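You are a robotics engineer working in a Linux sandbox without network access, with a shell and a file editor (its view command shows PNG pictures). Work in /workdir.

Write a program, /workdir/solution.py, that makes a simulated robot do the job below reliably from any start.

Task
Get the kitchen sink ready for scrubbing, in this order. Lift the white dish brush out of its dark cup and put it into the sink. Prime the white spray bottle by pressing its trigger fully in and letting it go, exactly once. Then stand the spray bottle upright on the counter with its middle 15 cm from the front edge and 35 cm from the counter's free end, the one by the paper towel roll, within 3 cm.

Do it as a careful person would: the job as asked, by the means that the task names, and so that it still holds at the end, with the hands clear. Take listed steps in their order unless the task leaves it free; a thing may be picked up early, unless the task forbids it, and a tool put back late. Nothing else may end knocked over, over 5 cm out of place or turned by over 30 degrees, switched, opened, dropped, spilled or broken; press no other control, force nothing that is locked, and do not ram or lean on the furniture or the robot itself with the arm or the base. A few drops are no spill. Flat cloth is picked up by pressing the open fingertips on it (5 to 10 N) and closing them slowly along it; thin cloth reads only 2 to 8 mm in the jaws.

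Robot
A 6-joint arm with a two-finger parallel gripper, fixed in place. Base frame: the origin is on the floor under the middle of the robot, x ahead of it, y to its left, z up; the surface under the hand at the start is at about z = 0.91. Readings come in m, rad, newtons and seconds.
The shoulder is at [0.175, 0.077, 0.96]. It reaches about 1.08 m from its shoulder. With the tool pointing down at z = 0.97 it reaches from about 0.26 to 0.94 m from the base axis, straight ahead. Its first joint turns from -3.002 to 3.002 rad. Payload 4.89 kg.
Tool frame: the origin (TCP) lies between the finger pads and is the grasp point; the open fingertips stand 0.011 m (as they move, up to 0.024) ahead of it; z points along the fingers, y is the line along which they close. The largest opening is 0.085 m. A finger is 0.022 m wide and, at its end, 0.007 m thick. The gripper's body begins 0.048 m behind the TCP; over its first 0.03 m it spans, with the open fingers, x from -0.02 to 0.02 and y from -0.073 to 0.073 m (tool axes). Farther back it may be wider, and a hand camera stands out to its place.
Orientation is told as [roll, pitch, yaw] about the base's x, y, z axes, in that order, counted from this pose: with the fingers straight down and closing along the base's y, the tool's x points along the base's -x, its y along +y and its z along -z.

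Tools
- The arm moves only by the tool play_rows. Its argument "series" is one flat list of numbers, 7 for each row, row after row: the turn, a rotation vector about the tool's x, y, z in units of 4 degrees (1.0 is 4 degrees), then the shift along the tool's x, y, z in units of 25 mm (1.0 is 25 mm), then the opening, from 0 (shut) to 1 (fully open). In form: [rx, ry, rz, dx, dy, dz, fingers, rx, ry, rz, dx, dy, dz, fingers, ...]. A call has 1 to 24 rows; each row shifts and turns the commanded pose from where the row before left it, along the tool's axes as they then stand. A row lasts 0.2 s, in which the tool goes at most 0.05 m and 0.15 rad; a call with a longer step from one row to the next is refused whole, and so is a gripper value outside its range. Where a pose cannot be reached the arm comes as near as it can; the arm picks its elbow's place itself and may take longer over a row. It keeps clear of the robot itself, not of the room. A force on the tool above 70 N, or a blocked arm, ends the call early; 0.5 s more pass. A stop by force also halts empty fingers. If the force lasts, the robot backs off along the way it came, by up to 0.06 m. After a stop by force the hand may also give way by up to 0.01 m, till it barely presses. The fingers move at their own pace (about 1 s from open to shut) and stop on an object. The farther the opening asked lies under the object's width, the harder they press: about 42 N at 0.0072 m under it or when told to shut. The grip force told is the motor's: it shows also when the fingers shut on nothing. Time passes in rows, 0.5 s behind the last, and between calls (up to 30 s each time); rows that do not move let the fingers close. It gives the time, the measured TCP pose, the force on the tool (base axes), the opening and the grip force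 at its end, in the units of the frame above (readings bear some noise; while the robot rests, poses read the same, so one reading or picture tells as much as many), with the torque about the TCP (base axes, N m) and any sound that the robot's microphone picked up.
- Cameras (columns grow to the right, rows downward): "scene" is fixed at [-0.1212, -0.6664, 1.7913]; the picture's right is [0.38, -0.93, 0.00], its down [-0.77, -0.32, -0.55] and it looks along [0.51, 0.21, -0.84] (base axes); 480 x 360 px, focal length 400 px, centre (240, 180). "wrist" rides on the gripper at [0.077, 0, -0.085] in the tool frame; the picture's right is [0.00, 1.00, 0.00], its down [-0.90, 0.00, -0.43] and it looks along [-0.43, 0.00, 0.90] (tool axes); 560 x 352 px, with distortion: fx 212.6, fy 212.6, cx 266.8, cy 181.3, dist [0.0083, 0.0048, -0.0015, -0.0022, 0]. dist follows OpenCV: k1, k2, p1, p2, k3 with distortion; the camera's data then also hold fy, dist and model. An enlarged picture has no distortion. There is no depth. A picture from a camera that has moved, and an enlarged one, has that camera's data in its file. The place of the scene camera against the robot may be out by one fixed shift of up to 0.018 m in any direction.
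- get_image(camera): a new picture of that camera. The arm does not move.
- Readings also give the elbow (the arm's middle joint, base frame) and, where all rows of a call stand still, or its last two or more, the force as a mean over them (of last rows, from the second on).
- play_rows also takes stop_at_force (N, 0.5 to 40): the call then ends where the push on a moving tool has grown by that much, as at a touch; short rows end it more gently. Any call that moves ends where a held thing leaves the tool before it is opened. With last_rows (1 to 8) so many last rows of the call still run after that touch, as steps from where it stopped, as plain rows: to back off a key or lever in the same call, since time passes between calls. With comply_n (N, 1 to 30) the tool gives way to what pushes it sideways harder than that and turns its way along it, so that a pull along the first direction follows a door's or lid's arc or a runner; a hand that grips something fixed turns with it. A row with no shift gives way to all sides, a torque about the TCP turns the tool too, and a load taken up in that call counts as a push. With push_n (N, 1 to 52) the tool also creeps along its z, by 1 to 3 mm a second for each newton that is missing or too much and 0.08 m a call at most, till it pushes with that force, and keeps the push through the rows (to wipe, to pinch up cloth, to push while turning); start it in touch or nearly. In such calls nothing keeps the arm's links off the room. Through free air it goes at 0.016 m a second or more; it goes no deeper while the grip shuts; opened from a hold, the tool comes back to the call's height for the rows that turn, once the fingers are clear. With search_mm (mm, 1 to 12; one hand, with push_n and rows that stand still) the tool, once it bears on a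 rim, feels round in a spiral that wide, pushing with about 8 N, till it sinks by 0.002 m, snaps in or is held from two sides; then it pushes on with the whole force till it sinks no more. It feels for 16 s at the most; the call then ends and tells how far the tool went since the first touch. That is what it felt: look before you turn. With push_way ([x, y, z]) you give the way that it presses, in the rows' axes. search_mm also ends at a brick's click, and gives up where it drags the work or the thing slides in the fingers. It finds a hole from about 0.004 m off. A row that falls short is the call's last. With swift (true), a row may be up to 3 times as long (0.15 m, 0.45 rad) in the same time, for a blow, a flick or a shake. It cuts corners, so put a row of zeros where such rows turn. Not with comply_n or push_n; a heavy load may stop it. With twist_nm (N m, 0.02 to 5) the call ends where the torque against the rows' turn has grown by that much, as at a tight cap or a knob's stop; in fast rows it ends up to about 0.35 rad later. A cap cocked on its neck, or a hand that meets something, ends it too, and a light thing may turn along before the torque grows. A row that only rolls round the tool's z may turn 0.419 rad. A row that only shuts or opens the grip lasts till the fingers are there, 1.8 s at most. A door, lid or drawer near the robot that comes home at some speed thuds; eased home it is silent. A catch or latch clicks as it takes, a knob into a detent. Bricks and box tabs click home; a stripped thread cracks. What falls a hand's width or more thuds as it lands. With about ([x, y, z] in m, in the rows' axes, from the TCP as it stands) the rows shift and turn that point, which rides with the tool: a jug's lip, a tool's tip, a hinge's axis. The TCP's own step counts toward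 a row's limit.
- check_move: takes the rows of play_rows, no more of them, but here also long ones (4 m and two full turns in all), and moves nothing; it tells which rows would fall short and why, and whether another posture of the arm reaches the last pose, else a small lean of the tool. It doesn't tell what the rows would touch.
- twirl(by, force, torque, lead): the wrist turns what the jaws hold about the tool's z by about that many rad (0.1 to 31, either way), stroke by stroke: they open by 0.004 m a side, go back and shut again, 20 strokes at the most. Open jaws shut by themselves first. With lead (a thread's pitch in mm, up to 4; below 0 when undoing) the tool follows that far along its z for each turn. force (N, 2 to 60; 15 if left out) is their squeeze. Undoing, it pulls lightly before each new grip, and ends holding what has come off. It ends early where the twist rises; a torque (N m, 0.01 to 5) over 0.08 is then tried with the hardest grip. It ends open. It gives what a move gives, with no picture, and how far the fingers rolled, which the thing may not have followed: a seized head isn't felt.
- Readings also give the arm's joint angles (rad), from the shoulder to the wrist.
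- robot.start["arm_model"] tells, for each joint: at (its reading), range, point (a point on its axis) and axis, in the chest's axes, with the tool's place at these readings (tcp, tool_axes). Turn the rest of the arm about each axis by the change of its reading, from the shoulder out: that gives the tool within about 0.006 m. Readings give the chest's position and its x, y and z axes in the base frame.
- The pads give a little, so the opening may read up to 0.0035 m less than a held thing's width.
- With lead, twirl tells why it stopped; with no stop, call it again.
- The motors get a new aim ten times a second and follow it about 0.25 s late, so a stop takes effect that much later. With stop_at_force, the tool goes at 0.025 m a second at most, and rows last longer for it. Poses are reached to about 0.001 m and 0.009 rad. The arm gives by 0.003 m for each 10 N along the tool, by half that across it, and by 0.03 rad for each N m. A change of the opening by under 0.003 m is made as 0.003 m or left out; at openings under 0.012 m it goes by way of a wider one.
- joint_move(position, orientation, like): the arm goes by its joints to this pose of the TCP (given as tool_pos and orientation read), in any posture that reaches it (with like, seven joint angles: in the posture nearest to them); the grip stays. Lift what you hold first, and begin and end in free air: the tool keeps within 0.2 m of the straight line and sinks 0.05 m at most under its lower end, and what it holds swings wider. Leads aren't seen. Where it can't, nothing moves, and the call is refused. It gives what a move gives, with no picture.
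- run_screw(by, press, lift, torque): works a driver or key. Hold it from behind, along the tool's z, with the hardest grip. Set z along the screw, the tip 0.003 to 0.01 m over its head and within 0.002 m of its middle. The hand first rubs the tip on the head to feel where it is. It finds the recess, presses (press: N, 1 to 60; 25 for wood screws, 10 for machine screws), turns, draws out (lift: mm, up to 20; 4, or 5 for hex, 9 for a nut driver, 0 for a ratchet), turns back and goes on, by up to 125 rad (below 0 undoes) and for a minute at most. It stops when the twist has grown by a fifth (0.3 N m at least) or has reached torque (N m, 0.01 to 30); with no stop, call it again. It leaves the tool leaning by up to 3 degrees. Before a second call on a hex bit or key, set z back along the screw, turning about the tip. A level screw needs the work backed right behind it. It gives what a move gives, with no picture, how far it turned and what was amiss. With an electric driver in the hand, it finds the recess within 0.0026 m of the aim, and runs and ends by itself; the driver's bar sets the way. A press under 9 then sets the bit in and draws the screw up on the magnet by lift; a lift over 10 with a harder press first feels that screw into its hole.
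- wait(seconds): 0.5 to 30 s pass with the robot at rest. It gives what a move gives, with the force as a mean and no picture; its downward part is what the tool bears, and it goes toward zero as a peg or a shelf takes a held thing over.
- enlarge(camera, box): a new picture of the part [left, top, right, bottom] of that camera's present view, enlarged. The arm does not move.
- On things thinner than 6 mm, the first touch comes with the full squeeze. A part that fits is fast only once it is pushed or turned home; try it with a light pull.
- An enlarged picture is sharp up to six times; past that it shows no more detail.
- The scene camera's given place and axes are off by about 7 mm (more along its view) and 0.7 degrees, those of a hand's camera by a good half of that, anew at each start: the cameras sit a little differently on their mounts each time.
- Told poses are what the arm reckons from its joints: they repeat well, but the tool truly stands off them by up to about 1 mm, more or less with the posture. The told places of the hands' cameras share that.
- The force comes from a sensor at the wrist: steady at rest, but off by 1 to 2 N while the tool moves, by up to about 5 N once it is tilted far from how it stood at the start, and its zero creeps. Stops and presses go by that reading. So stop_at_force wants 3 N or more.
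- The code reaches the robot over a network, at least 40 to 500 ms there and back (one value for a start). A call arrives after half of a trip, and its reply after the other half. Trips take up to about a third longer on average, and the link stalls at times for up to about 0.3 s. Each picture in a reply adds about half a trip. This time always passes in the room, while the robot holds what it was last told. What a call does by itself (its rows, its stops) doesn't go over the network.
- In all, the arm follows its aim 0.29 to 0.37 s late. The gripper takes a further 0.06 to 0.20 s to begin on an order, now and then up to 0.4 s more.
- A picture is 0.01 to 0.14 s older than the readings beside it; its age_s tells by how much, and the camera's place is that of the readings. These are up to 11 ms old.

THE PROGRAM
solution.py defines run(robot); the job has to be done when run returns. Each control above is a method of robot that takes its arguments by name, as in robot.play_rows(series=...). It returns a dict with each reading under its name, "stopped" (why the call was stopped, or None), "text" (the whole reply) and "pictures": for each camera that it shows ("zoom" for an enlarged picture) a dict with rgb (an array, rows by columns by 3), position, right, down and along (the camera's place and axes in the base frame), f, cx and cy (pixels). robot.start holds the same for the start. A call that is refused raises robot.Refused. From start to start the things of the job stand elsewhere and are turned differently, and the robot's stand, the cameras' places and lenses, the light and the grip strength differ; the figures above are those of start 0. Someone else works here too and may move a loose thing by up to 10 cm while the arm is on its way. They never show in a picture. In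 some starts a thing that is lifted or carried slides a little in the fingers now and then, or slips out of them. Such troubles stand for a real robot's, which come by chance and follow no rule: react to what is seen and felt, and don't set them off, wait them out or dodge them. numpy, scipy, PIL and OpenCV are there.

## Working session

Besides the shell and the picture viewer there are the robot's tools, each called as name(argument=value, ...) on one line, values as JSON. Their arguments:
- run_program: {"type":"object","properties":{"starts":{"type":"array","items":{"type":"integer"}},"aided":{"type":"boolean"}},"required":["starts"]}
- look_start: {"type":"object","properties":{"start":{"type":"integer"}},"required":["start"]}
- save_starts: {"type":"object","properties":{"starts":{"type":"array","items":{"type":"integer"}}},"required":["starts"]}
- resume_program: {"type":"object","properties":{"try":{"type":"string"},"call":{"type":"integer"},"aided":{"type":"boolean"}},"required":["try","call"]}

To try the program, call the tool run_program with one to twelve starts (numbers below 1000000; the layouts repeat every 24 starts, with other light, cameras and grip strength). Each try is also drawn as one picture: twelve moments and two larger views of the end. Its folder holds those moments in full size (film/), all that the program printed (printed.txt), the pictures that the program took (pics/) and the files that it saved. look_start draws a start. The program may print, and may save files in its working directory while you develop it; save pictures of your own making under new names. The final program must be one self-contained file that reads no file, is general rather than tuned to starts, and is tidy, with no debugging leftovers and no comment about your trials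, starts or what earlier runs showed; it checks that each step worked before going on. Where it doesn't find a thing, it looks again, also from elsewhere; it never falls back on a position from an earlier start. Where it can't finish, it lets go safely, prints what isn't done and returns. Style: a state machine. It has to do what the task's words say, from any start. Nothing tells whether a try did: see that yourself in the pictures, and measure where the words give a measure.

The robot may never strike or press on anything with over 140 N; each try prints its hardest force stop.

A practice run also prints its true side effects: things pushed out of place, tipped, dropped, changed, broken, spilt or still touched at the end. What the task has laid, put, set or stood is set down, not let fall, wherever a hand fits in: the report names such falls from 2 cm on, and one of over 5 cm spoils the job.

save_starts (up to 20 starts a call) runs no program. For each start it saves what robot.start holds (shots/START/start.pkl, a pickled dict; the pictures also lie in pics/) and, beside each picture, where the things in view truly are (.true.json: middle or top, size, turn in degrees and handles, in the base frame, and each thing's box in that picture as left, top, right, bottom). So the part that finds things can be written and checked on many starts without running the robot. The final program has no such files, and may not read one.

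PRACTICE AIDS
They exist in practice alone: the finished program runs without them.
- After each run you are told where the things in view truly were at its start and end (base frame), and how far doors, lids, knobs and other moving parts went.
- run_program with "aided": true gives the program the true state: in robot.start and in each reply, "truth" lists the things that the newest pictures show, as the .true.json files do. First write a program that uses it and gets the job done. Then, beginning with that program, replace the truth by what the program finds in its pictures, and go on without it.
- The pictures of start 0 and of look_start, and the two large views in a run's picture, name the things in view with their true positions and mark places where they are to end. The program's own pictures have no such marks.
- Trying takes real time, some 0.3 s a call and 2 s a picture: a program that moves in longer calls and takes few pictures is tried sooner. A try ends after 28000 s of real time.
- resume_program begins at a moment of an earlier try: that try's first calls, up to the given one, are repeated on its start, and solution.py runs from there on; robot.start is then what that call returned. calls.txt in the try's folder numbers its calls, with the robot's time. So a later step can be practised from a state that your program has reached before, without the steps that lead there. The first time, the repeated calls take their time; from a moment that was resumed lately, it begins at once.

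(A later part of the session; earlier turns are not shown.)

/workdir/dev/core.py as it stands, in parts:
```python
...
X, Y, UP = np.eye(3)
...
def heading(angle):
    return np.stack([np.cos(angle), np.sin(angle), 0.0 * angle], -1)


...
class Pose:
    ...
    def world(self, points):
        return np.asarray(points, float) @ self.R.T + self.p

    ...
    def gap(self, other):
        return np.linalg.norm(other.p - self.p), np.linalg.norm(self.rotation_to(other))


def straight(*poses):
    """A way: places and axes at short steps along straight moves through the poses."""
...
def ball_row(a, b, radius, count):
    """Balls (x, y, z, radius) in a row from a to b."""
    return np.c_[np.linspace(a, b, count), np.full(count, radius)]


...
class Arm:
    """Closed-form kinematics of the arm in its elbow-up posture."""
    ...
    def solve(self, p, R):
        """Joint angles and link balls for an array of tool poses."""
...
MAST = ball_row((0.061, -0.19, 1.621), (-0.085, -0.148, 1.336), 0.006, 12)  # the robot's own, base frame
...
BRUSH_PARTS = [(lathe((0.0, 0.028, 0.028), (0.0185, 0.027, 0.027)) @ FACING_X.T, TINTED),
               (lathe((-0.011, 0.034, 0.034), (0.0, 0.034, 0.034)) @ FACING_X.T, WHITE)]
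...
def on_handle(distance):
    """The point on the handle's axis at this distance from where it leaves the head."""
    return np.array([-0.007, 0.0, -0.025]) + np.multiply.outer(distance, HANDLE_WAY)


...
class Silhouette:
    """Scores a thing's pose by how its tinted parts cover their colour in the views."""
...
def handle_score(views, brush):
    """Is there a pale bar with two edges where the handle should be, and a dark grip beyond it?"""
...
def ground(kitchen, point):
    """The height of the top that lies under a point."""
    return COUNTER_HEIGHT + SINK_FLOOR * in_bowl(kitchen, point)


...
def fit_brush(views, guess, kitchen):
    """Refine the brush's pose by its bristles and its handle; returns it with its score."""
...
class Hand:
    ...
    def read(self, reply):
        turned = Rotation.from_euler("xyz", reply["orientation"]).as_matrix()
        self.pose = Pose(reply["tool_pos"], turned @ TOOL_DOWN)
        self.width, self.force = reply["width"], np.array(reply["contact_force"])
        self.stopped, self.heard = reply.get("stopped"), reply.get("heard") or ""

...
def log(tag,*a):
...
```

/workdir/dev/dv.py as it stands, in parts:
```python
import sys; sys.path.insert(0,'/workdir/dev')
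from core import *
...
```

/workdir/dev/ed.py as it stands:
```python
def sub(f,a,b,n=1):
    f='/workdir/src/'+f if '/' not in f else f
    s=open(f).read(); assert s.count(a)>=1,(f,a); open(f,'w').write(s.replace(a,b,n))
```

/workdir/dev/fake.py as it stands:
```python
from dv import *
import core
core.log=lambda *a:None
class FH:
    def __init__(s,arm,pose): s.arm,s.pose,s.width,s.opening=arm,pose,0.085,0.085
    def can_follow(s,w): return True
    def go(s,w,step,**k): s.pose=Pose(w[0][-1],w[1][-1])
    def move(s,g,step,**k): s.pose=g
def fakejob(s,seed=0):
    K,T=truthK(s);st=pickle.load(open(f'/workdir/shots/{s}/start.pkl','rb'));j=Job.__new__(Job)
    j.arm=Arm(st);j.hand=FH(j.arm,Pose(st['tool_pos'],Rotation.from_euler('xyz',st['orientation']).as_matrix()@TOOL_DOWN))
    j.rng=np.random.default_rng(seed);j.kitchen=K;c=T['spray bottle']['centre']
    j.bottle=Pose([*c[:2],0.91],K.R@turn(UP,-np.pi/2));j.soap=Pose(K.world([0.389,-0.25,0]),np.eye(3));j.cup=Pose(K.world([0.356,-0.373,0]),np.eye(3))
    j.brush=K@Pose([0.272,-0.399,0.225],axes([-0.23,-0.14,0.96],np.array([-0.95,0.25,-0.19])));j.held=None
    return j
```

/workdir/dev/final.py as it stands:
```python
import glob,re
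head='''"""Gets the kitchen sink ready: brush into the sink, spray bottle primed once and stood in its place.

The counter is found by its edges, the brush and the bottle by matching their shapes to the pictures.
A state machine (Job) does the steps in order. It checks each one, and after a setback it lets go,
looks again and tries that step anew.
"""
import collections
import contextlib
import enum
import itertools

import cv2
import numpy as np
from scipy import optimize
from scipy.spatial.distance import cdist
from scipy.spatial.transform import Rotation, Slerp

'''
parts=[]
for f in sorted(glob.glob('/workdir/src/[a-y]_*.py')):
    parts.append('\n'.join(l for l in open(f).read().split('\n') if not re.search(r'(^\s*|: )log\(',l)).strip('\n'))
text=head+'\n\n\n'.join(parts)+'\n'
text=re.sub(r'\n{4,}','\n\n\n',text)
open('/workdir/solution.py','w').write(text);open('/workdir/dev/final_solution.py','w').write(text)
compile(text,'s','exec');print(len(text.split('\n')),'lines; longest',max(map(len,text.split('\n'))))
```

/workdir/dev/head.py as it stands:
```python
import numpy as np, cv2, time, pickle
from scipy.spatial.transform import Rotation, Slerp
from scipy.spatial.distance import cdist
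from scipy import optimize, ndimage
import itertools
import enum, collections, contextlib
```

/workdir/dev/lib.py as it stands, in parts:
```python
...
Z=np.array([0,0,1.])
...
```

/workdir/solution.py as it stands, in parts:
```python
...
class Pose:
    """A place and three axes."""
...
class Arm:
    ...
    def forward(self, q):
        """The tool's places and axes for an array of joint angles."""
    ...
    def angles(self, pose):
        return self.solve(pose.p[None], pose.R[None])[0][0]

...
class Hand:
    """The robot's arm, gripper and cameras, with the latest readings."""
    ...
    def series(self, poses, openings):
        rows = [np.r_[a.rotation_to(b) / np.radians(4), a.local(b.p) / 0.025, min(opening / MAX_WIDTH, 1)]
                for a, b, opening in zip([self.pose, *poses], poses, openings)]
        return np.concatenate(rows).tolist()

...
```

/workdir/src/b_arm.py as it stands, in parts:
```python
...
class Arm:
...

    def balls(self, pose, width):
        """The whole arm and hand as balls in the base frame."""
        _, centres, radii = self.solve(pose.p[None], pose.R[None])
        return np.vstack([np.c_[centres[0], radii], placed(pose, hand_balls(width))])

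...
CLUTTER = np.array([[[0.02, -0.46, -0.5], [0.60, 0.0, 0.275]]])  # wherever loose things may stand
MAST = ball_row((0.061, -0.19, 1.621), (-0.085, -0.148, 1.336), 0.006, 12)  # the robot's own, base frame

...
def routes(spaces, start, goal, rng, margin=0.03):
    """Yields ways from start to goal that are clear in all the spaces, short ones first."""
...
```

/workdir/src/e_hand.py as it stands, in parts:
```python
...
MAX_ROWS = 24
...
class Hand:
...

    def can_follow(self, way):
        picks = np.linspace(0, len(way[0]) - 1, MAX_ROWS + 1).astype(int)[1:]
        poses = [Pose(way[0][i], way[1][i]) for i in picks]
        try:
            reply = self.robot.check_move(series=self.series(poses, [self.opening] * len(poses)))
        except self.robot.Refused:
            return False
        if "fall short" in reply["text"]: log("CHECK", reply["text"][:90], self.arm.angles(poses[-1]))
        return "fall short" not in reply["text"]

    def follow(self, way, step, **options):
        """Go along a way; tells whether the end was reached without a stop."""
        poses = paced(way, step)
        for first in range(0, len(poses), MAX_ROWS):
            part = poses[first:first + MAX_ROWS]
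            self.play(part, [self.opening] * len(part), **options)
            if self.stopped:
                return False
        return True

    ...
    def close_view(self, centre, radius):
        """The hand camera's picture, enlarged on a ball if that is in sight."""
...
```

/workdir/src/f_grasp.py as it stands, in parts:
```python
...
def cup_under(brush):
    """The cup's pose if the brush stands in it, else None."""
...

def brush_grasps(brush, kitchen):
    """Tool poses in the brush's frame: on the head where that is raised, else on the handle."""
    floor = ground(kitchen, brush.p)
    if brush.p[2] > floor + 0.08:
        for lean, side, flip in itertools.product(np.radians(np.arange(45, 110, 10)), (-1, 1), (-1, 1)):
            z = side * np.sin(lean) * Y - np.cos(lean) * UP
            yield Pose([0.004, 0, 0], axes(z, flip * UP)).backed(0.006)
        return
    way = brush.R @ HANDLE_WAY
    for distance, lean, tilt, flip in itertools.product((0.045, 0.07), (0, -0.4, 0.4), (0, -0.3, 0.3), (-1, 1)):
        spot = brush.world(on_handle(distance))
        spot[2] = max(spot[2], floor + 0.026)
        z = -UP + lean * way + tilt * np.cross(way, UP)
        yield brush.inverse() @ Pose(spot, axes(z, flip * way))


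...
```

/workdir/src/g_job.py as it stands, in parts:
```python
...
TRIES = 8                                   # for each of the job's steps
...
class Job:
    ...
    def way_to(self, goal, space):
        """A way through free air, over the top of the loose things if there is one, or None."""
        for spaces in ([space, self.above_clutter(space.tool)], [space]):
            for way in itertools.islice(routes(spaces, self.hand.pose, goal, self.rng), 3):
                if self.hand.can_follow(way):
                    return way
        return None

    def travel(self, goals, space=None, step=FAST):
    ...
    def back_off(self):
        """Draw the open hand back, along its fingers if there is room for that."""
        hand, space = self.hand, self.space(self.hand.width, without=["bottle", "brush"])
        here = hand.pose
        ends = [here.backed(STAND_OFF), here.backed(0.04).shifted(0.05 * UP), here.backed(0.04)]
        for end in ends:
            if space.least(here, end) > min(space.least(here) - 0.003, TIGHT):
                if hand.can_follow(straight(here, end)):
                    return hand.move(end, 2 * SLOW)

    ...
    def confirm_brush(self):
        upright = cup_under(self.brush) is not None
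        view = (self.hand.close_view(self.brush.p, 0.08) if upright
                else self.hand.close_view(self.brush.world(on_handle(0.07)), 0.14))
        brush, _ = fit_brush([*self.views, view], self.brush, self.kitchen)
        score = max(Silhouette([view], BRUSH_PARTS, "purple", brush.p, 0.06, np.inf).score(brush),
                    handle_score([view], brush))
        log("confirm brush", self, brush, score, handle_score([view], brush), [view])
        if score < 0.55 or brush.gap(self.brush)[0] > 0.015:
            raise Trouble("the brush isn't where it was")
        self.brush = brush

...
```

```bash
cd /workdir && (cat dev/head.py src/[a-e]_*.py; cat <<'EOF'
def run(robot):
    import re
    hand=Hand(robot);arm=hand.arm;rng=np.random.default_rng(1);q0=arm.angles(hand.pose);D=[]
    def full(q1,q2,q3): return np.array([q1,q2,q3,q2+q3,np.pi/2,q1])
    for k in range(420):
        a=full(rng.uniform(-2.6,0.2),rng.uniform(0.4,0.6),rng.uniform(0.9,1.5));m=a.copy();m[0]=m[5]=q0[0]
        b=full(np.clip(a[0]+rng.normal()*0.4,-2.9,0.5),rng.uniform(-1.1,-0.2),rng.uniform(0.6,2.3))
        qs=np.vstack([np.linspace(q0,m,3)[1:],np.linspace(m,a,5)[1:],np.linspace(a,b,19)[1:]])
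        p,R=arm.forward(qs);poses=[Pose(*x) for x in zip(p,R)]
        try: t=robot.check_move(series=hand.series(poses,[.085]*24))['text']
        except robot.Refused as e: continue
        r=int(re.search(r'\(row (\d+)',t).group(1)) if 'fall short' in t else None
        D.append((qs,r,t))
    pickle.dump(D,open('probe.pkl','wb'));print(len(D),sum(d[1] is not None for d in D))
EOF
) > solution.py
```

```text
(no output)
```

run_program(starts=[0], aided=true)

```text
start 0: the program ran to its end; ended at 67 s after 420 calls; force stops 0; side effects: none; picture: runs/037_start0/film.png
truly, at the start (base frame, m): dish brush middle [0.429, -0.577, 1.044], turned -146.0 degrees; kitchen sink middle [0.166, -0.795, 0.826], turned -45.0 degrees; spray bottle trigger middle [0.456, -0.385, 1.135], turned to -0.0 degrees (shut 0.0, open 20.0); spray bottle middle [0.482, -0.36, 1.045], turned 45.0 degrees; kitchen counter top [0.431, -0.346, 0.91], turned -45.0 degrees; paper towel roll middle [0.665, -0.422, 1.058], turned -45.0 degrees; oregano jar middle [0.673, -0.548, 1.25], turned -166.0 degrees; turmeric jar middle [0.626, -0.595, 1.25], turned -156.0 degrees; cumin jar middle [0.719, -0.502, 1.25], turned -133.0 degrees; cinnamon jar middle [0.579, -0.642, 1.25], turned -145.0 degrees; paprika jar middle [0.766, -0.455, 1.25], turned -97.0 degrees; dish soap bottle middle [0.579, -0.537, 1.035], turned -75.0 degrees; thyme jar middle [0.533, -0.688, 1.25], turned -103.0 degrees; paper towel stand middle [0.662, -0.421, 1.075], turned 155.0 degrees; chili jar middle [0.486, -0.735, 1.25], turned -148.0 degrees; brush cup middle [0.469, -0.6, 0.96], turned -45.0 degrees
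truly, at the end (base frame, m): dish brush middle [0.429, -0.577, 1.044], turned -146.0 degrees; kitchen sink middle [0.166, -0.795, 0.826], turned -45.0 degrees; spray bottle trigger middle [0.456, -0.385, 1.135], turned to -0.0 degrees (shut 0.0, open 20.0); spray bottle middle [0.482, -0.36, 1.045], turned 45.0 degrees; kitchen counter top [0.431, -0.346, 0.91], turned -45.0 degrees; paper towel roll middle [0.665, -0.422, 1.058], turned -45.0 degrees; oregano jar middle [0.673, -0.548, 1.25], turned -166.0 degrees; turmeric jar middle [0.626, -0.595, 1.25], turned -156.0 degrees; cumin jar middle [0.719, -0.502, 1.25], turned -133.0 degrees; cinnamon jar middle [0.579, -0.642, 1.25], turned -145.0 degrees; paprika jar middle [0.766, -0.455, 1.25], turned -97.0 degrees; dish soap bottle middle [0.579, -0.537, 1.035], turned -75.0 degrees; thyme jar middle [0.533, -0.688, 1.25], turned -103.0 degrees; paper towel stand middle [0.662, -0.421, 1.075], turned 155.0 degrees; chili jar middle [0.486, -0.735, 1.25], turned -148.0 degrees; brush cup middle [0.469, -0.6, 0.96], turned -45.0 degrees
truly, parts that move: spray bottle trigger turns from 0 (shut) to 20 (open) degrees: -0 at the start, -0 to -0 on the way, -0 at the end
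420 184
```

```bash
cd /workdir && cat > /tmp/fitm.py <<'EOF'
import sys,re;sys.path.insert(0,'/workdir/dev')
from dv import *
D=pickle.load(open('/workdir/runs/037_start0/probe.pkl','rb'));st=pickle.load(open('/workdir/shots/0/start.pkl','rb'));arm=Arm(st)
print(collections.Counter(re.search(r'\(row \d+: ([^;)]*)',t).group(1) for _,r,t in D if r))
free=np.vstack([q[:(r-1 if r else 24)] for q,r,t in D]);hit=np.array([q[r-1] for q,r,t in D if r and "body" in t])
print(len(free),len(hit));np.savez('/tmp/probe.npz',free=free,hit=hit)
im=np.full((600,1000,3),255,np.uint8)
for Q,c,rad in((free,None,1),(hit,1,4)):
    for q in Q:
        col=(160,160,160) if c is None else tuple(int(v) for v in cv2.applyColorMap(np.uint8([[np.clip((q[1]+q[2]-0.5)/1.5,0,1)*255]]),cv2.COLORMAP_JET)[0,0])
        cv2.circle(im,(int((q[0]+2.9)*290),int((0.7-q[1])*320)),rad,col,-1)
for a in np.arange(-2.5,0.6,0.5): cv2.putText(im,f'{a}',(int((a+2.9)*290),590),0,0.5,(0,0,0))
for a in np.arange(-1,0.7,0.25): cv2.putText(im,f'{a}',(0,int((0.7-a)*320)),0,0.5,(0,0,0))
cv2.imwrite('/workdir/dev/m.png',im)
EOF
python3 /tmp/fitm.py
```

```text
Counter({"the arm would meet the robot's body": 184})
7298 184
```

View /workdir/dev/m.png

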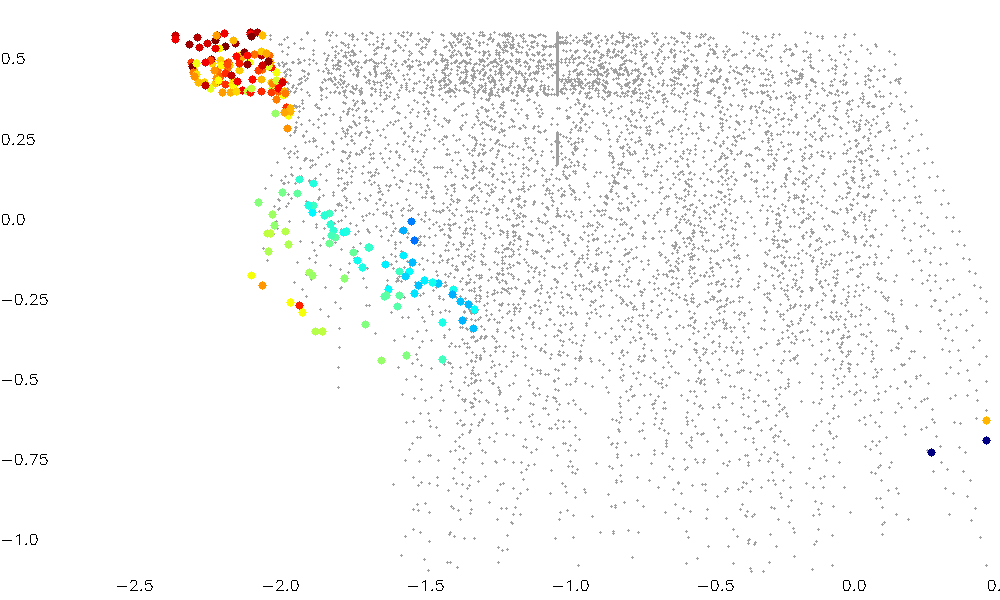

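```bash
cd /workdir && cat > /tmp/fitm2.py <<'EOF'
import sys,re;sys.path.insert(0,'/workdir/dev')
from dv import *
st=pickle.load(open('/workdir/shots/0/start.pkl','rb'));arm=Arm(st);Z=np.load('/tmp/probe.npz')
free,hit=Z['free'],Z['hit'];free=free[free[:,0]<-1.1];hit=hit[hit[:,0]<-1]
extra_hit=np.array([[-1.97,-0.04,1.39,1.34,1.59,-1.93],[-1.96,-.07,1.43,1.37,1.6,-1.97],[-1.96,-.09,1.45,1.41,1.6,-2.03],[-1.57,-.2,1.46,1.09,1.13,-.97],[-1.45,-.22,1.45,1.19,1.28,-.74],[-1.5,-.18,1.39,1.09,1.24,-.86]])
extra_free=np.array([[-2.018,-0.054,1.422,1.368,1.571,-2.018],[-1.963,-.061,1.429,1.368,1.571,-1.965],[-1.51,-.31,1.48,1.17,1.57,-1.51],[-1.54,-.11,1.4,1.29,1.57,-1.54],[-1.99,.143,1.384,1.529,1.57,-1.99]])
def B(q):
    _,c,r=arm.solve(*arm.forward(q));return c,r
cf,r=B(free);ch,_=B(hit)
def dist(c,x):
    out=9
    for a,b,rad in x:
        d=b-a;t=np.clip((c-a)@d/(d@d),0,1);out=np.minimum(out,(np.linalg.norm(c-a-t[...,None]*d,axis=2)-r-rad).min(1))
    return out
def un(x): return [(v[:3],v[3:6],v[6]) for v in x.reshape(-1,7)]
def loss(x):
    return np.r_[np.minimum(dist(cf,un(x)),0),np.maximum(dist(ch,un(x)),0)*2,0.01*(x-x0)]
print('old: free viol',(dist(cf,[(MAST[0,:3],MAST[-1,:3],0.006)])<0).sum(),'hit miss',np.round(np.percentile(dist(ch,[(MAST[0,:3],MAST[-1,:3],0.006)]),[50,75,90,100]),3))
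rng=np.random.default_rng(0)
for n in (1,2):
  res=[]
  for k in range(10):
    x0=np.r_[[0.061,-0.19,1.621,-0.085,-0.148,1.336,0.02],[-0.1,-0.15,1.0,-0.1,-0.15,1.6,0.02]][:7*n]+rng.normal(size=7*n)*np.tile([.05]*6+[0],n)
    f=optimize.least_squares(loss,x0,max_nfev=40);res.append((f.cost,f.x))
  res.sort(key=lambda z:z[0])
  for c,x in res[:3]:
    print(n,f'{c:.5f}',np.round(x,3).tolist(),'free min',np.round(dist(cf,un(x)).min(),3),'hit max',np.round(dist(ch,un(x)).max(),3),np.round(dist(B(extra_hit)[0],un(x)),3),np.round(dist(B(extra_free)[0],un(x)),3))
EOF
python3 /tmp/fitm2.py
```

```text
old: free viol 32 hit miss [-0.003  0.008  0.016  0.05 ]
1 0.00501 [0.095, -0.094, 1.519, -0.061, -0.193, 1.297, -0.028] free min -0.015 hit max 0.033 [-0.001 -0.005 -0.002  0.003  0.012  0.005] [ 0.002 -0.006 -0.005  0.013 -0.003]
1 0.00582 [0.093, -0.132, 1.53, -0.072, -0.189, 1.28, -0.026] free min -0.016 hit max 0.033 [-0.001  0.005  0.002  0.006  0.012  0.012] [ 0.007  0.002 -0.005  0.014 -0.006]
1 0.00598 [0.096, -0.139, 1.54, -0.084, -0.19, 1.259, -0.026] free min -0.016 hit max 0.032 [0.001 0.006 0.001 0.004 0.013 0.009] [ 0.009  0.005 -0.007  0.013 -0.008]
2 0.00129 [0.105, -0.207, 1.57, -0.088, -0.151, 1.339, -0.019, 0.029, -0.066, 1.327, -0.102, -0.282, 1.352, -0.023] free min -0.018 hit max 0.007 [-0.018 -0.019 -0.013  0.012  0.022  0.013] [-0.024 -0.02  -0.002  0.025  0.003]
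2 0.00174 [0.079, -0.207, 1.562, -0.049, -0.153, 1.403, -0.006, -0.15, -0.438, 1.08, 0.001, -0.063, 1.552, 0.0] free min -0.022 hit max 0.007 [-0.019 -0.02  -0.018  0.012  0.022  0.012] [-0.025 -0.019 -0.002  0.026 -0.015]
2 0.00201 [0.185, -0.156, 1.64, -0.045, -0.132, 1.329, -0.03, -0.018, -0.129, 1.288, -0.245, -0.291, 1.263, 0.013] free min -0.012 hit max 0.013 [-0.001 -0.007 -0.002  0.01   0.011  0.011] [-0.    -0.007 -0.008  0.017 -0.008]
```

```bash
cd /workdir && cat > /tmp/fitm3.py <<'EOF'
exec(open('/tmp/fitm2.py').read().split("def B(q)")[0])
def segs(q):
    ahead=heading(q[:,0]);lat=np.cross(UP,ahead);d=lambda a:ahead*np.sin(a)[:,None]+UP*np.cos(a)[:,None]
    e=arm.foot+arm.upper*d(q[:,1])+lat*arm.forearm_out;return e,d(q[:,1]+q[:,2]),lat
T=np.linspace(0,arm.fore,40)
def sd(P,a,b):
    d=b-a;t=np.clip((P-a)@d/(d@d),0,1);return np.linalg.norm(P-a-t[...,None]*d,axis=-1)
def dist(S,x,parts=False):
    e,f,lat=S;a,b=x[:3],x[3:6]
    d1=sd(e[:,None]+T[:,None]*f[:,None],a,b).min(1)-x[6]
    d2=sd(e[:,None]+np.linspace(x[8],0.1,8)[:,None]*lat[:,None],a,b).min(1)-x[7]
    return (d1,d2) if parts else np.minimum(d1,d2)
F,H=segs(np.vstack([free,extra_free])),segs(np.vstack([hit,extra_hit]))
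def loss(x): return np.r_[np.minimum(dist(F,x),0),np.maximum(dist(H,x),0),0.003*(x-x0)]
rng=np.random.default_rng(0);res=[]
for k in range(16):
    x0=np.r_[0.061,-0.19,1.621,-0.085,-0.148,1.336,0.06,0.07,-0.02]+rng.normal(size=9)*([.06]*6+[.01]*3)
    f=optimize.least_squares(loss,x0,max_nfev=40);res.append((f.cost,f.x))
res.sort(key=lambda z:z[0])
for c,x in res[:4]:
    print(f'{c:.5f}',np.round(x,3).tolist(),'free min',np.round(dist(F,x).min(),3),'hit max',np.round(dist(H,x).max(),3),np.round(dist(segs(extra_hit),x),3),np.round(dist(segs(extra_free),x),3))
x=res[0][1];d=dist(H,x);Hq=np.vstack([hit,extra_hit])
for i in np.argsort(-d)[:8]: print('hit',np.round(Hq[i,:3],2),round(d[i],3))
d=dist(F,x);Fq=np.vstack([free,extra_free])
for i in np.argsort(d)[:8]: print('free',np.round(Fq[i,:3],2),round(d[i],3))
EOF
python3 /tmp/fitm3.py
```

```text
0.00043 [0.023, -0.001, 1.414, -0.033, -0.149, 1.316, 0.044, 0.145, 0.1] free min -0.007 hit max 0.008 [-0.004 -0.003 -0.003  0.002  0.001  0.001] [-0.006 -0.003  0.001  0.004 -0.007]
0.00043 [0.022, -0.001, 1.414, -0.034, -0.151, 1.314, 0.044, 0.145, 0.1] free min -0.007 hit max 0.008 [-0.004 -0.003 -0.003  0.002  0.001  0.001] [-0.006 -0.003  0.001  0.004 -0.007]
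0.00043 [0.023, -0.001, 1.415, -0.033, -0.15, 1.316, 0.043, 0.144, 0.101] free min -0.007 hit max 0.008 [-0.004 -0.003 -0.003  0.002  0.001  0.001] [-0.006 -0.003  0.001  0.005 -0.007]
0.00043 [0.021, -0.001, 1.414, -0.038, -0.157, 1.313, 0.045, 0.135, 0.089] free min -0.007 hit max 0.009 [-0.004 -0.003 -0.003  0.002  0.001  0.001] [-0.006 -0.003  0.001  0.004 -0.007]
hit [-1.87 -0.25  2.02] 0.008
hit [-1.31 -0.3   1.26] 0.008
hit [-1.27 -0.33  1.3 ] 0.007
hit [-1.28 -0.25  1.22] 0.004
hit [-1.9   0.36  1.19] 0.004
hit [-1.71 -0.03  1.12] 0.003
hit [-1.71 -0.02  1.13] 0.003
hit [-1.34 -0.22  1.17] 0.003
free [-1.99  0.14  1.38] -0.007
free [-2.02 -0.05  1.42] -0.006
free [-1.98 -0.11  1.75] -0.006
free [-1.99  0.11  1.21] -0.005
free [-1.96  0.15  1.22] -0.005
free [-1.99 -0.08  1.52] -0.005
free [-1.96 -0.03  1.71] -0.004
free [-1.94  0.19  1.23] -0.004
```

```bash
cd /workdir && cat > /tmp/e6.py <<'EOF'
import sys; sys.path.insert(0,'dev')
from ed import sub
G='src/g_job.py';E='src/e_hand.py'
s=open(E).read()
a=s.index('    def can_follow(self, way):');b=s.index('    def follow(self, way')
s=s[:a]+'''    def hitch(self, way):
        """The first pose on a way that the robot says it can't reach, or None."""
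        picks = np.linspace(0, len(way[0]) - 1, MAX_ROWS + 1).astype(int)[1:]
        poses = [Pose(way[0][i], way[1][i]) for i in picks]
        reply = self.robot.check_move(series=self.series(poses, [self.opening] * len(poses)))
        short = re.search(r"fall short: row (\\d+)", reply["text"])
        if short: log("CHECK", short[1], self.arm.angles(poses[int(short[1]) - 1]), self.arm.angles(poses[-1]))
        return poses[int(short[1]) - 1] if short else None

'''+s[b:]
open(E,'w').write(s)
sub(G,'''            for way in itertools.islice(routes(spaces, self.hand.pose, goal, self.rng), 3):
                if self.hand.can_follow(way):
                    return way
        return None
''','''            hitches = []
            for way in routes(spaces, self.hand.pose, goal, self.rng):
                if not any(self.arm.runs_into(way, hitch) for hitch in hitches):
                    hitches.append(self.hand.hitch(way))
                    if hitches[-1] is None:
                        return way
                    if len(hitches) == TRIES:
                        break
        return None
''')
sub(G,'''                if hand.can_follow(straight(here, end)):''','''                if hand.hitch(straight(here, end)) is None:''')
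sub('src/b_arm.py','''    def balls(self, pose, width):''','''    def runs_into(self, way, pose):
        """Does a way bring the arm's three big joints close to where they stand at this pose?"""
        apart = np.linalg.norm(self.solve(*way)[0][:, :3] - self.angles(pose)[:3], axis=1)
        return apart.min() < 0.6 * min(apart[0], apart[-1], 0.15)

    def balls(self, pose, width):''')
sub('src/b_arm.py','''MAST = ball_row((0.061, -0.19, 1.621), (-0.085, -0.148, 1.336), 0.006, 12)  # the robot's own, base frame''','''MAST = ball_row((0.105, -0.207, 1.57), (-0.088, -0.151, 1.339), 0.0, 12)  # the robot's own, in the base frame''')
sub(G,'''        upright = cup_under(self.brush) is not None
        view = (self.hand.close_view(self.brush.p, 0.08) if upright
                else self.hand.close_view(self.brush.world(on_handle(0.07)), 0.14))
        brush, _ = fit_brush([*self.views, view], self.brush, self.kitchen)
        score = max(Silhouette([view], BRUSH_PARTS, "purple", brush.p, 0.06, np.inf).score(brush),
                    handle_score([view], brush))
        log("confirm brush", self, brush, score, handle_score([view], brush), [view])
        if score < 0.55 or brush.gap(self.brush)[0] > 0.015:
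''','''        """Look again at the part that is to be gripped: the head if it is raised, else the handle."""
        by_head = is_raised(self.brush, self.kitchen)
        spot, radius = (self.brush.p, 0.08) if by_head else (self.brush.world(on_handle(0.07)), 0.14)
        view = self.hand.close_view(spot, radius)
        brush, _ = fit_brush([*self.views, view], self.brush, self.kitchen)
        bristles = Silhouette([view], BRUSH_PARTS, "purple", brush.p, 0.06, np.inf)
        seen = bristles.score(brush) > 0.3 if by_head else handle_score([view], brush) > 0.6
        log("confirm brush", self, brush, bristles.score(brush), handle_score([view], brush), [view])
        if not seen or brush.gap(self.brush)[0] > 0.015:
''')
sub('src/f_grasp.py','''def brush_grasps(brush, kitchen):
    """Tool poses in the brush's frame: on the head where that is raised, else on the handle."""
    floor = ground(kitchen, brush.p)
    if brush.p[2] > floor + 0.08:
''','''def is_raised(brush, kitchen):
    return brush.p[2] > ground(kitchen, brush.p) + 0.08


def brush_grasps(brush, kitchen):
    """Tool poses in the brush's frame: on the head where that is raised, else on the handle."""
    if is_raised(brush, kitchen):
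''')
sub('src/f_grasp.py','''        spot[2] = max(spot[2], floor + 0.026)''','''        spot[2] = max(spot[2], ground(kitchen, brush.p) + 0.026)''')
sub('dev/final.py','import itertools\n','import itertools\nimport re\n')
EOF
python3 /tmp/e6.py; echo "import re" >> dev/head.py; sed -i 's/def can_follow(s,w): return True/def hitch(s,w): return None/' dev/fake.py; sh dev/build.sh; grep -n can_follow src/*.py
```

```text
(no output)
```

save_starts(starts=[200,201,202,203,204,205,206,207,208,209,210,211,212,213,214,215,216,217,218,219])

```text
shots/200: start.pkl, pics/000_scene.true.json, pics/000_wrist.true.json
shots/201: start.pkl, pics/000_scene.true.json, pics/000_wrist.true.json
shots/202: start.pkl, pics/000_scene.true.json, pics/000_wrist.true.json
shots/203: start.pkl, pics/000_scene.true.json, pics/000_wrist.true.json
shots/204: start.pkl, pics/000_scene.true.json, pics/000_wrist.true.json
shots/205: start.pkl, pics/000_scene.true.json, pics/000_wrist.true.json
shots/206: start.pkl, pics/000_scene.true.json, pics/000_wrist.true.json
shots/207: start.pkl, pics/000_scene.true.json, pics/000_wrist.true.json
shots/208: start.pkl, pics/000_scene.true.json, pics/000_wrist.true.json
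shots/209: start.pkl, pics/000_scene.true.json, pics/000_wrist.true.json
shots/210: start.pkl, pics/000_scene.true.json, pics/000_wrist.true.json
shots/211: start.pkl, pics/000_scene.true.json, pics/000_wrist.true.json
shots/212: start.pkl, pics/000_scene.true.json, pics/000_wrist.true.json
shots/213: start.pkl, pics/000_scene.true.json, pics/000_wrist.true.json
shots/214: start.pkl, pics/000_scene.true.json, pics/000_wrist.true.json
shots/215: start.pkl, pics/000_scene.true.json, pics/000_wrist.true.json
shots/216: start.pkl, pics/000_scene.true.json, pics/000_wrist.true.json
shots/217: start.pkl, pics/000_scene.true.json, pics/000_wrist.true.json
shots/218: start.pkl, pics/000_scene.true.json, pics/000_wrist.true.json
shots/219: start.pkl, pics/000_scene.true.json, pics/000_wrist.true.json
```

save_starts(starts=[220,221,222,223,224,225,226,227,228,229,230,231,232,233,234,235,236,237,238,239])

```text
shots/220: start.pkl, pics/000_scene.true.json, pics/000_wrist.true.json
shots/221: start.pkl, pics/000_scene.true.json, pics/000_wrist.true.json
shots/222: start.pkl, pics/000_scene.true.json, pics/000_wrist.true.json
shots/223: start.pkl, pics/000_scene.true.json, pics/000_wrist.true.json
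shots/224: start.pkl, pics/000_scene.true.json, pics/000_wrist.true.json
shots/225: start.pkl, pics/000_scene.true.json, pics/000_wrist.true.json
shots/226: start.pkl, pics/000_scene.true.json, pics/000_wrist.true.json
shots/227: start.pkl, pics/000_scene.true.json, pics/000_wrist.true.json
shots/228: start.pkl, pics/000_scene.true.json, pics/000_wrist.true.json
shots/229: start.pkl, pics/000_scene.true.json, pics/000_wrist.true.json
shots/230: start.pkl, pics/000_scene.true.json, pics/000_wrist.true.json
shots/231: start.pkl, pics/000_scene.true.json, pics/000_wrist.true.json
shots/232: start.pkl, pics/000_scene.true.json, pics/000_wrist.true.json
shots/233: start.pkl, pics/000_scene.true.json, pics/000_wrist.true.json
shots/234: start.pkl, pics/000_scene.true.json, pics/000_wrist.true.json
shots/235: start.pkl, pics/000_scene.true.json, pics/000_wrist.true.json
shots/236: start.pkl, pics/000_scene.true.json, pics/000_wrist.true.json
shots/237: start.pkl, pics/000_scene.true.json, pics/000_wrist.true.json
shots/238: start.pkl, pics/000_scene.true.json, pics/000_wrist.true.json
shots/239: start.pkl, pics/000_scene.true.json, pics/000_wrist.true.json
```

```bash
cd /workdir && ls && ls src dev && wc -l src/*.py && cat src/e_hand.py
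```

```text
dev
pics
runs
shots
solution.py
src
start0
dev:
__pycache__
build.sh
col.py
core.py
dv.py
ed.py
exp_press.py
exp_press2.py
exp_press3.py
fake.py
final.py
final_solution.py
fing.py
fing2.py
fitb.py
g1.py
head.py
hooks.py
inject.py
inject2.py
lay.py
lib.py
m.png
m2.png
m_scene0.png
m_scene1.png
m_wrist0.png
m_wrist1.png
mast.pkl
mastfit.py
mastfit2.py
meas.py
meas2.py
mont.py
mv.py
oracle2.pkl
oracle3.pkl
parts.pkl
probe_mast.py
refit.py
rep.py
rooms.py
src_v0
t1.py
t10.py
t11.py
t2.py
t3.py
t4.py
t5.py
t6.py
t7.py
t8.py
t9.py
tab.py
tab.txt

src:
a_geom.py
b_arm.py
c_see.py
d_things.py
e_hand.py
f_grasp.py
g_job.py
  102 src/a_geom.py
  191 src/b_arm.py
  221 src/c_see.py
  251 src/d_things.py
  102 src/e_hand.py
   47 src/f_grasp.py
  466 src/g_job.py
 1380 total
# ---------------------------------------------------------------- driving the robot

FAST, CAREFUL, SLOW, CREEP = 0.04, 0.02, 0.005, 0.002  # metres a row
MAX_ROWS = 24
TOUCH = 5.0  # newtons


class Trouble(Exception):
    """A step didn't work out."""


class Hand:
    """The robot's arm, gripper and cameras, with the latest readings."""

    def __init__(self, robot):
        self.robot, self.arm = robot, Arm(robot.start)
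        self.read(robot.start)
        self.opening = min(self.width, MAX_WIDTH)
        self.camera = View(robot.start["pictures"]["wrist"], [])
        self.mount = self.pose.inverse() @ self.camera.pose
        self.mount_error = mount_error(self.camera, self.pose)

    def read(self, reply):
        turned = Rotation.from_euler("xyz", reply["orientation"]).as_matrix()
        self.pose = Pose(reply["tool_pos"], turned @ TOOL_DOWN)
        self.width, self.force = reply["width"], np.array(reply["contact_force"])
        self.stopped, self.heard = reply.get("stopped"), reply.get("heard") or ""

    def series(self, poses, openings):
        rows = [np.r_[a.rotation_to(b) / np.radians(4), a.local(b.p) / 0.025, min(opening / MAX_WIDTH, 1)]
                for a, b, opening in zip([self.pose, *poses], poses, openings)]
        return np.concatenate(rows).tolist()

    def play(self, poses, openings, **options):
        reply = self.robot.play_rows(series=self.series(poses, openings), **options)
        self.read(reply)
        self.opening = openings[-1]
        if "out of reach" in reply["text"]:
            raise Trouble("the arm fell short")

    def hitch(self, way):
        """The first pose on a way that the robot says it can't reach, or None."""
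        picks = np.linspace(0, len(way[0]) - 1, MAX_ROWS + 1).astype(int)[1:]
        poses = [Pose(way[0][i], way[1][i]) for i in picks]
        reply = self.robot.check_move(series=self.series(poses, [self.opening] * len(poses)))
        short = re.search(r"fall short: row (\d+)", reply["text"])
        if short: log("CHECK", short[1], self.arm.angles(poses[int(short[1]) - 1]), self.arm.angles(poses[-1]))
        return poses[int(short[1]) - 1] if short else None

    def follow(self, way, step, **options):
        """Go along a way; tells whether the end was reached without a stop."""
        poses = paced(way, step)
        for first in range(0, len(poses), MAX_ROWS):
            part = poses[first:first + MAX_ROWS]
            self.play(part, [self.opening] * len(part), **options)
            if self.stopped:
                return False
        return True

    def go(self, way, step, **options):
        """Go along a way on which nothing should stop the hand."""
        if not self.follow(way, step, **options):
            raise Trouble(self.stopped)

    def move(self, goal, step, **options):
        self.go(straight(self.pose, goal), step, **options)

    def lower(self, depth, step):
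        """Go down till something bears the hand or its load; tells whether it did."""
        return not self.follow(straight(self.pose, self.pose.shifted(-depth * UP)), step,
                               stop_at_force=TOUCH)

    def grip(self, *openings):
        """Take the fingers through these openings, where the hand stands."""
        if openings != (self.opening,):
            self.play([self.pose] * len(openings), openings)

    def rest(self):
        """Stand still for a second, so that the readings settle."""
        self.play([self.pose] * 4, [self.opening] * 4)

    def holds(self):
        return self.opening == 0 and self.width > 0.008

    def as_view(self, camera, picture):
        if camera == "wrist":
            picture = dict(picture, position=picture["position"] + self.pose.R @ self.mount_error)
        return View(picture, self.arm.balls(self.pose, self.width))

    def view(self, camera="wrist"):
        return self.as_view(camera, self.robot.get_image(camera=camera)["pictures"][camera])

    def close_view(self, centre, radius):
        """The hand camera's picture, enlarged on a ball if that is in sight."""
        self.camera.pose = self.pose @ self.mount
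        window = self.camera.window(centre, radius)
        if window is None:
            return self.view()
        reply = self.robot.enlarge(camera="wrist", box=np.concatenate(window).tolist())
        return self.as_view("wrist", reply["pictures"]["zoom"])
```

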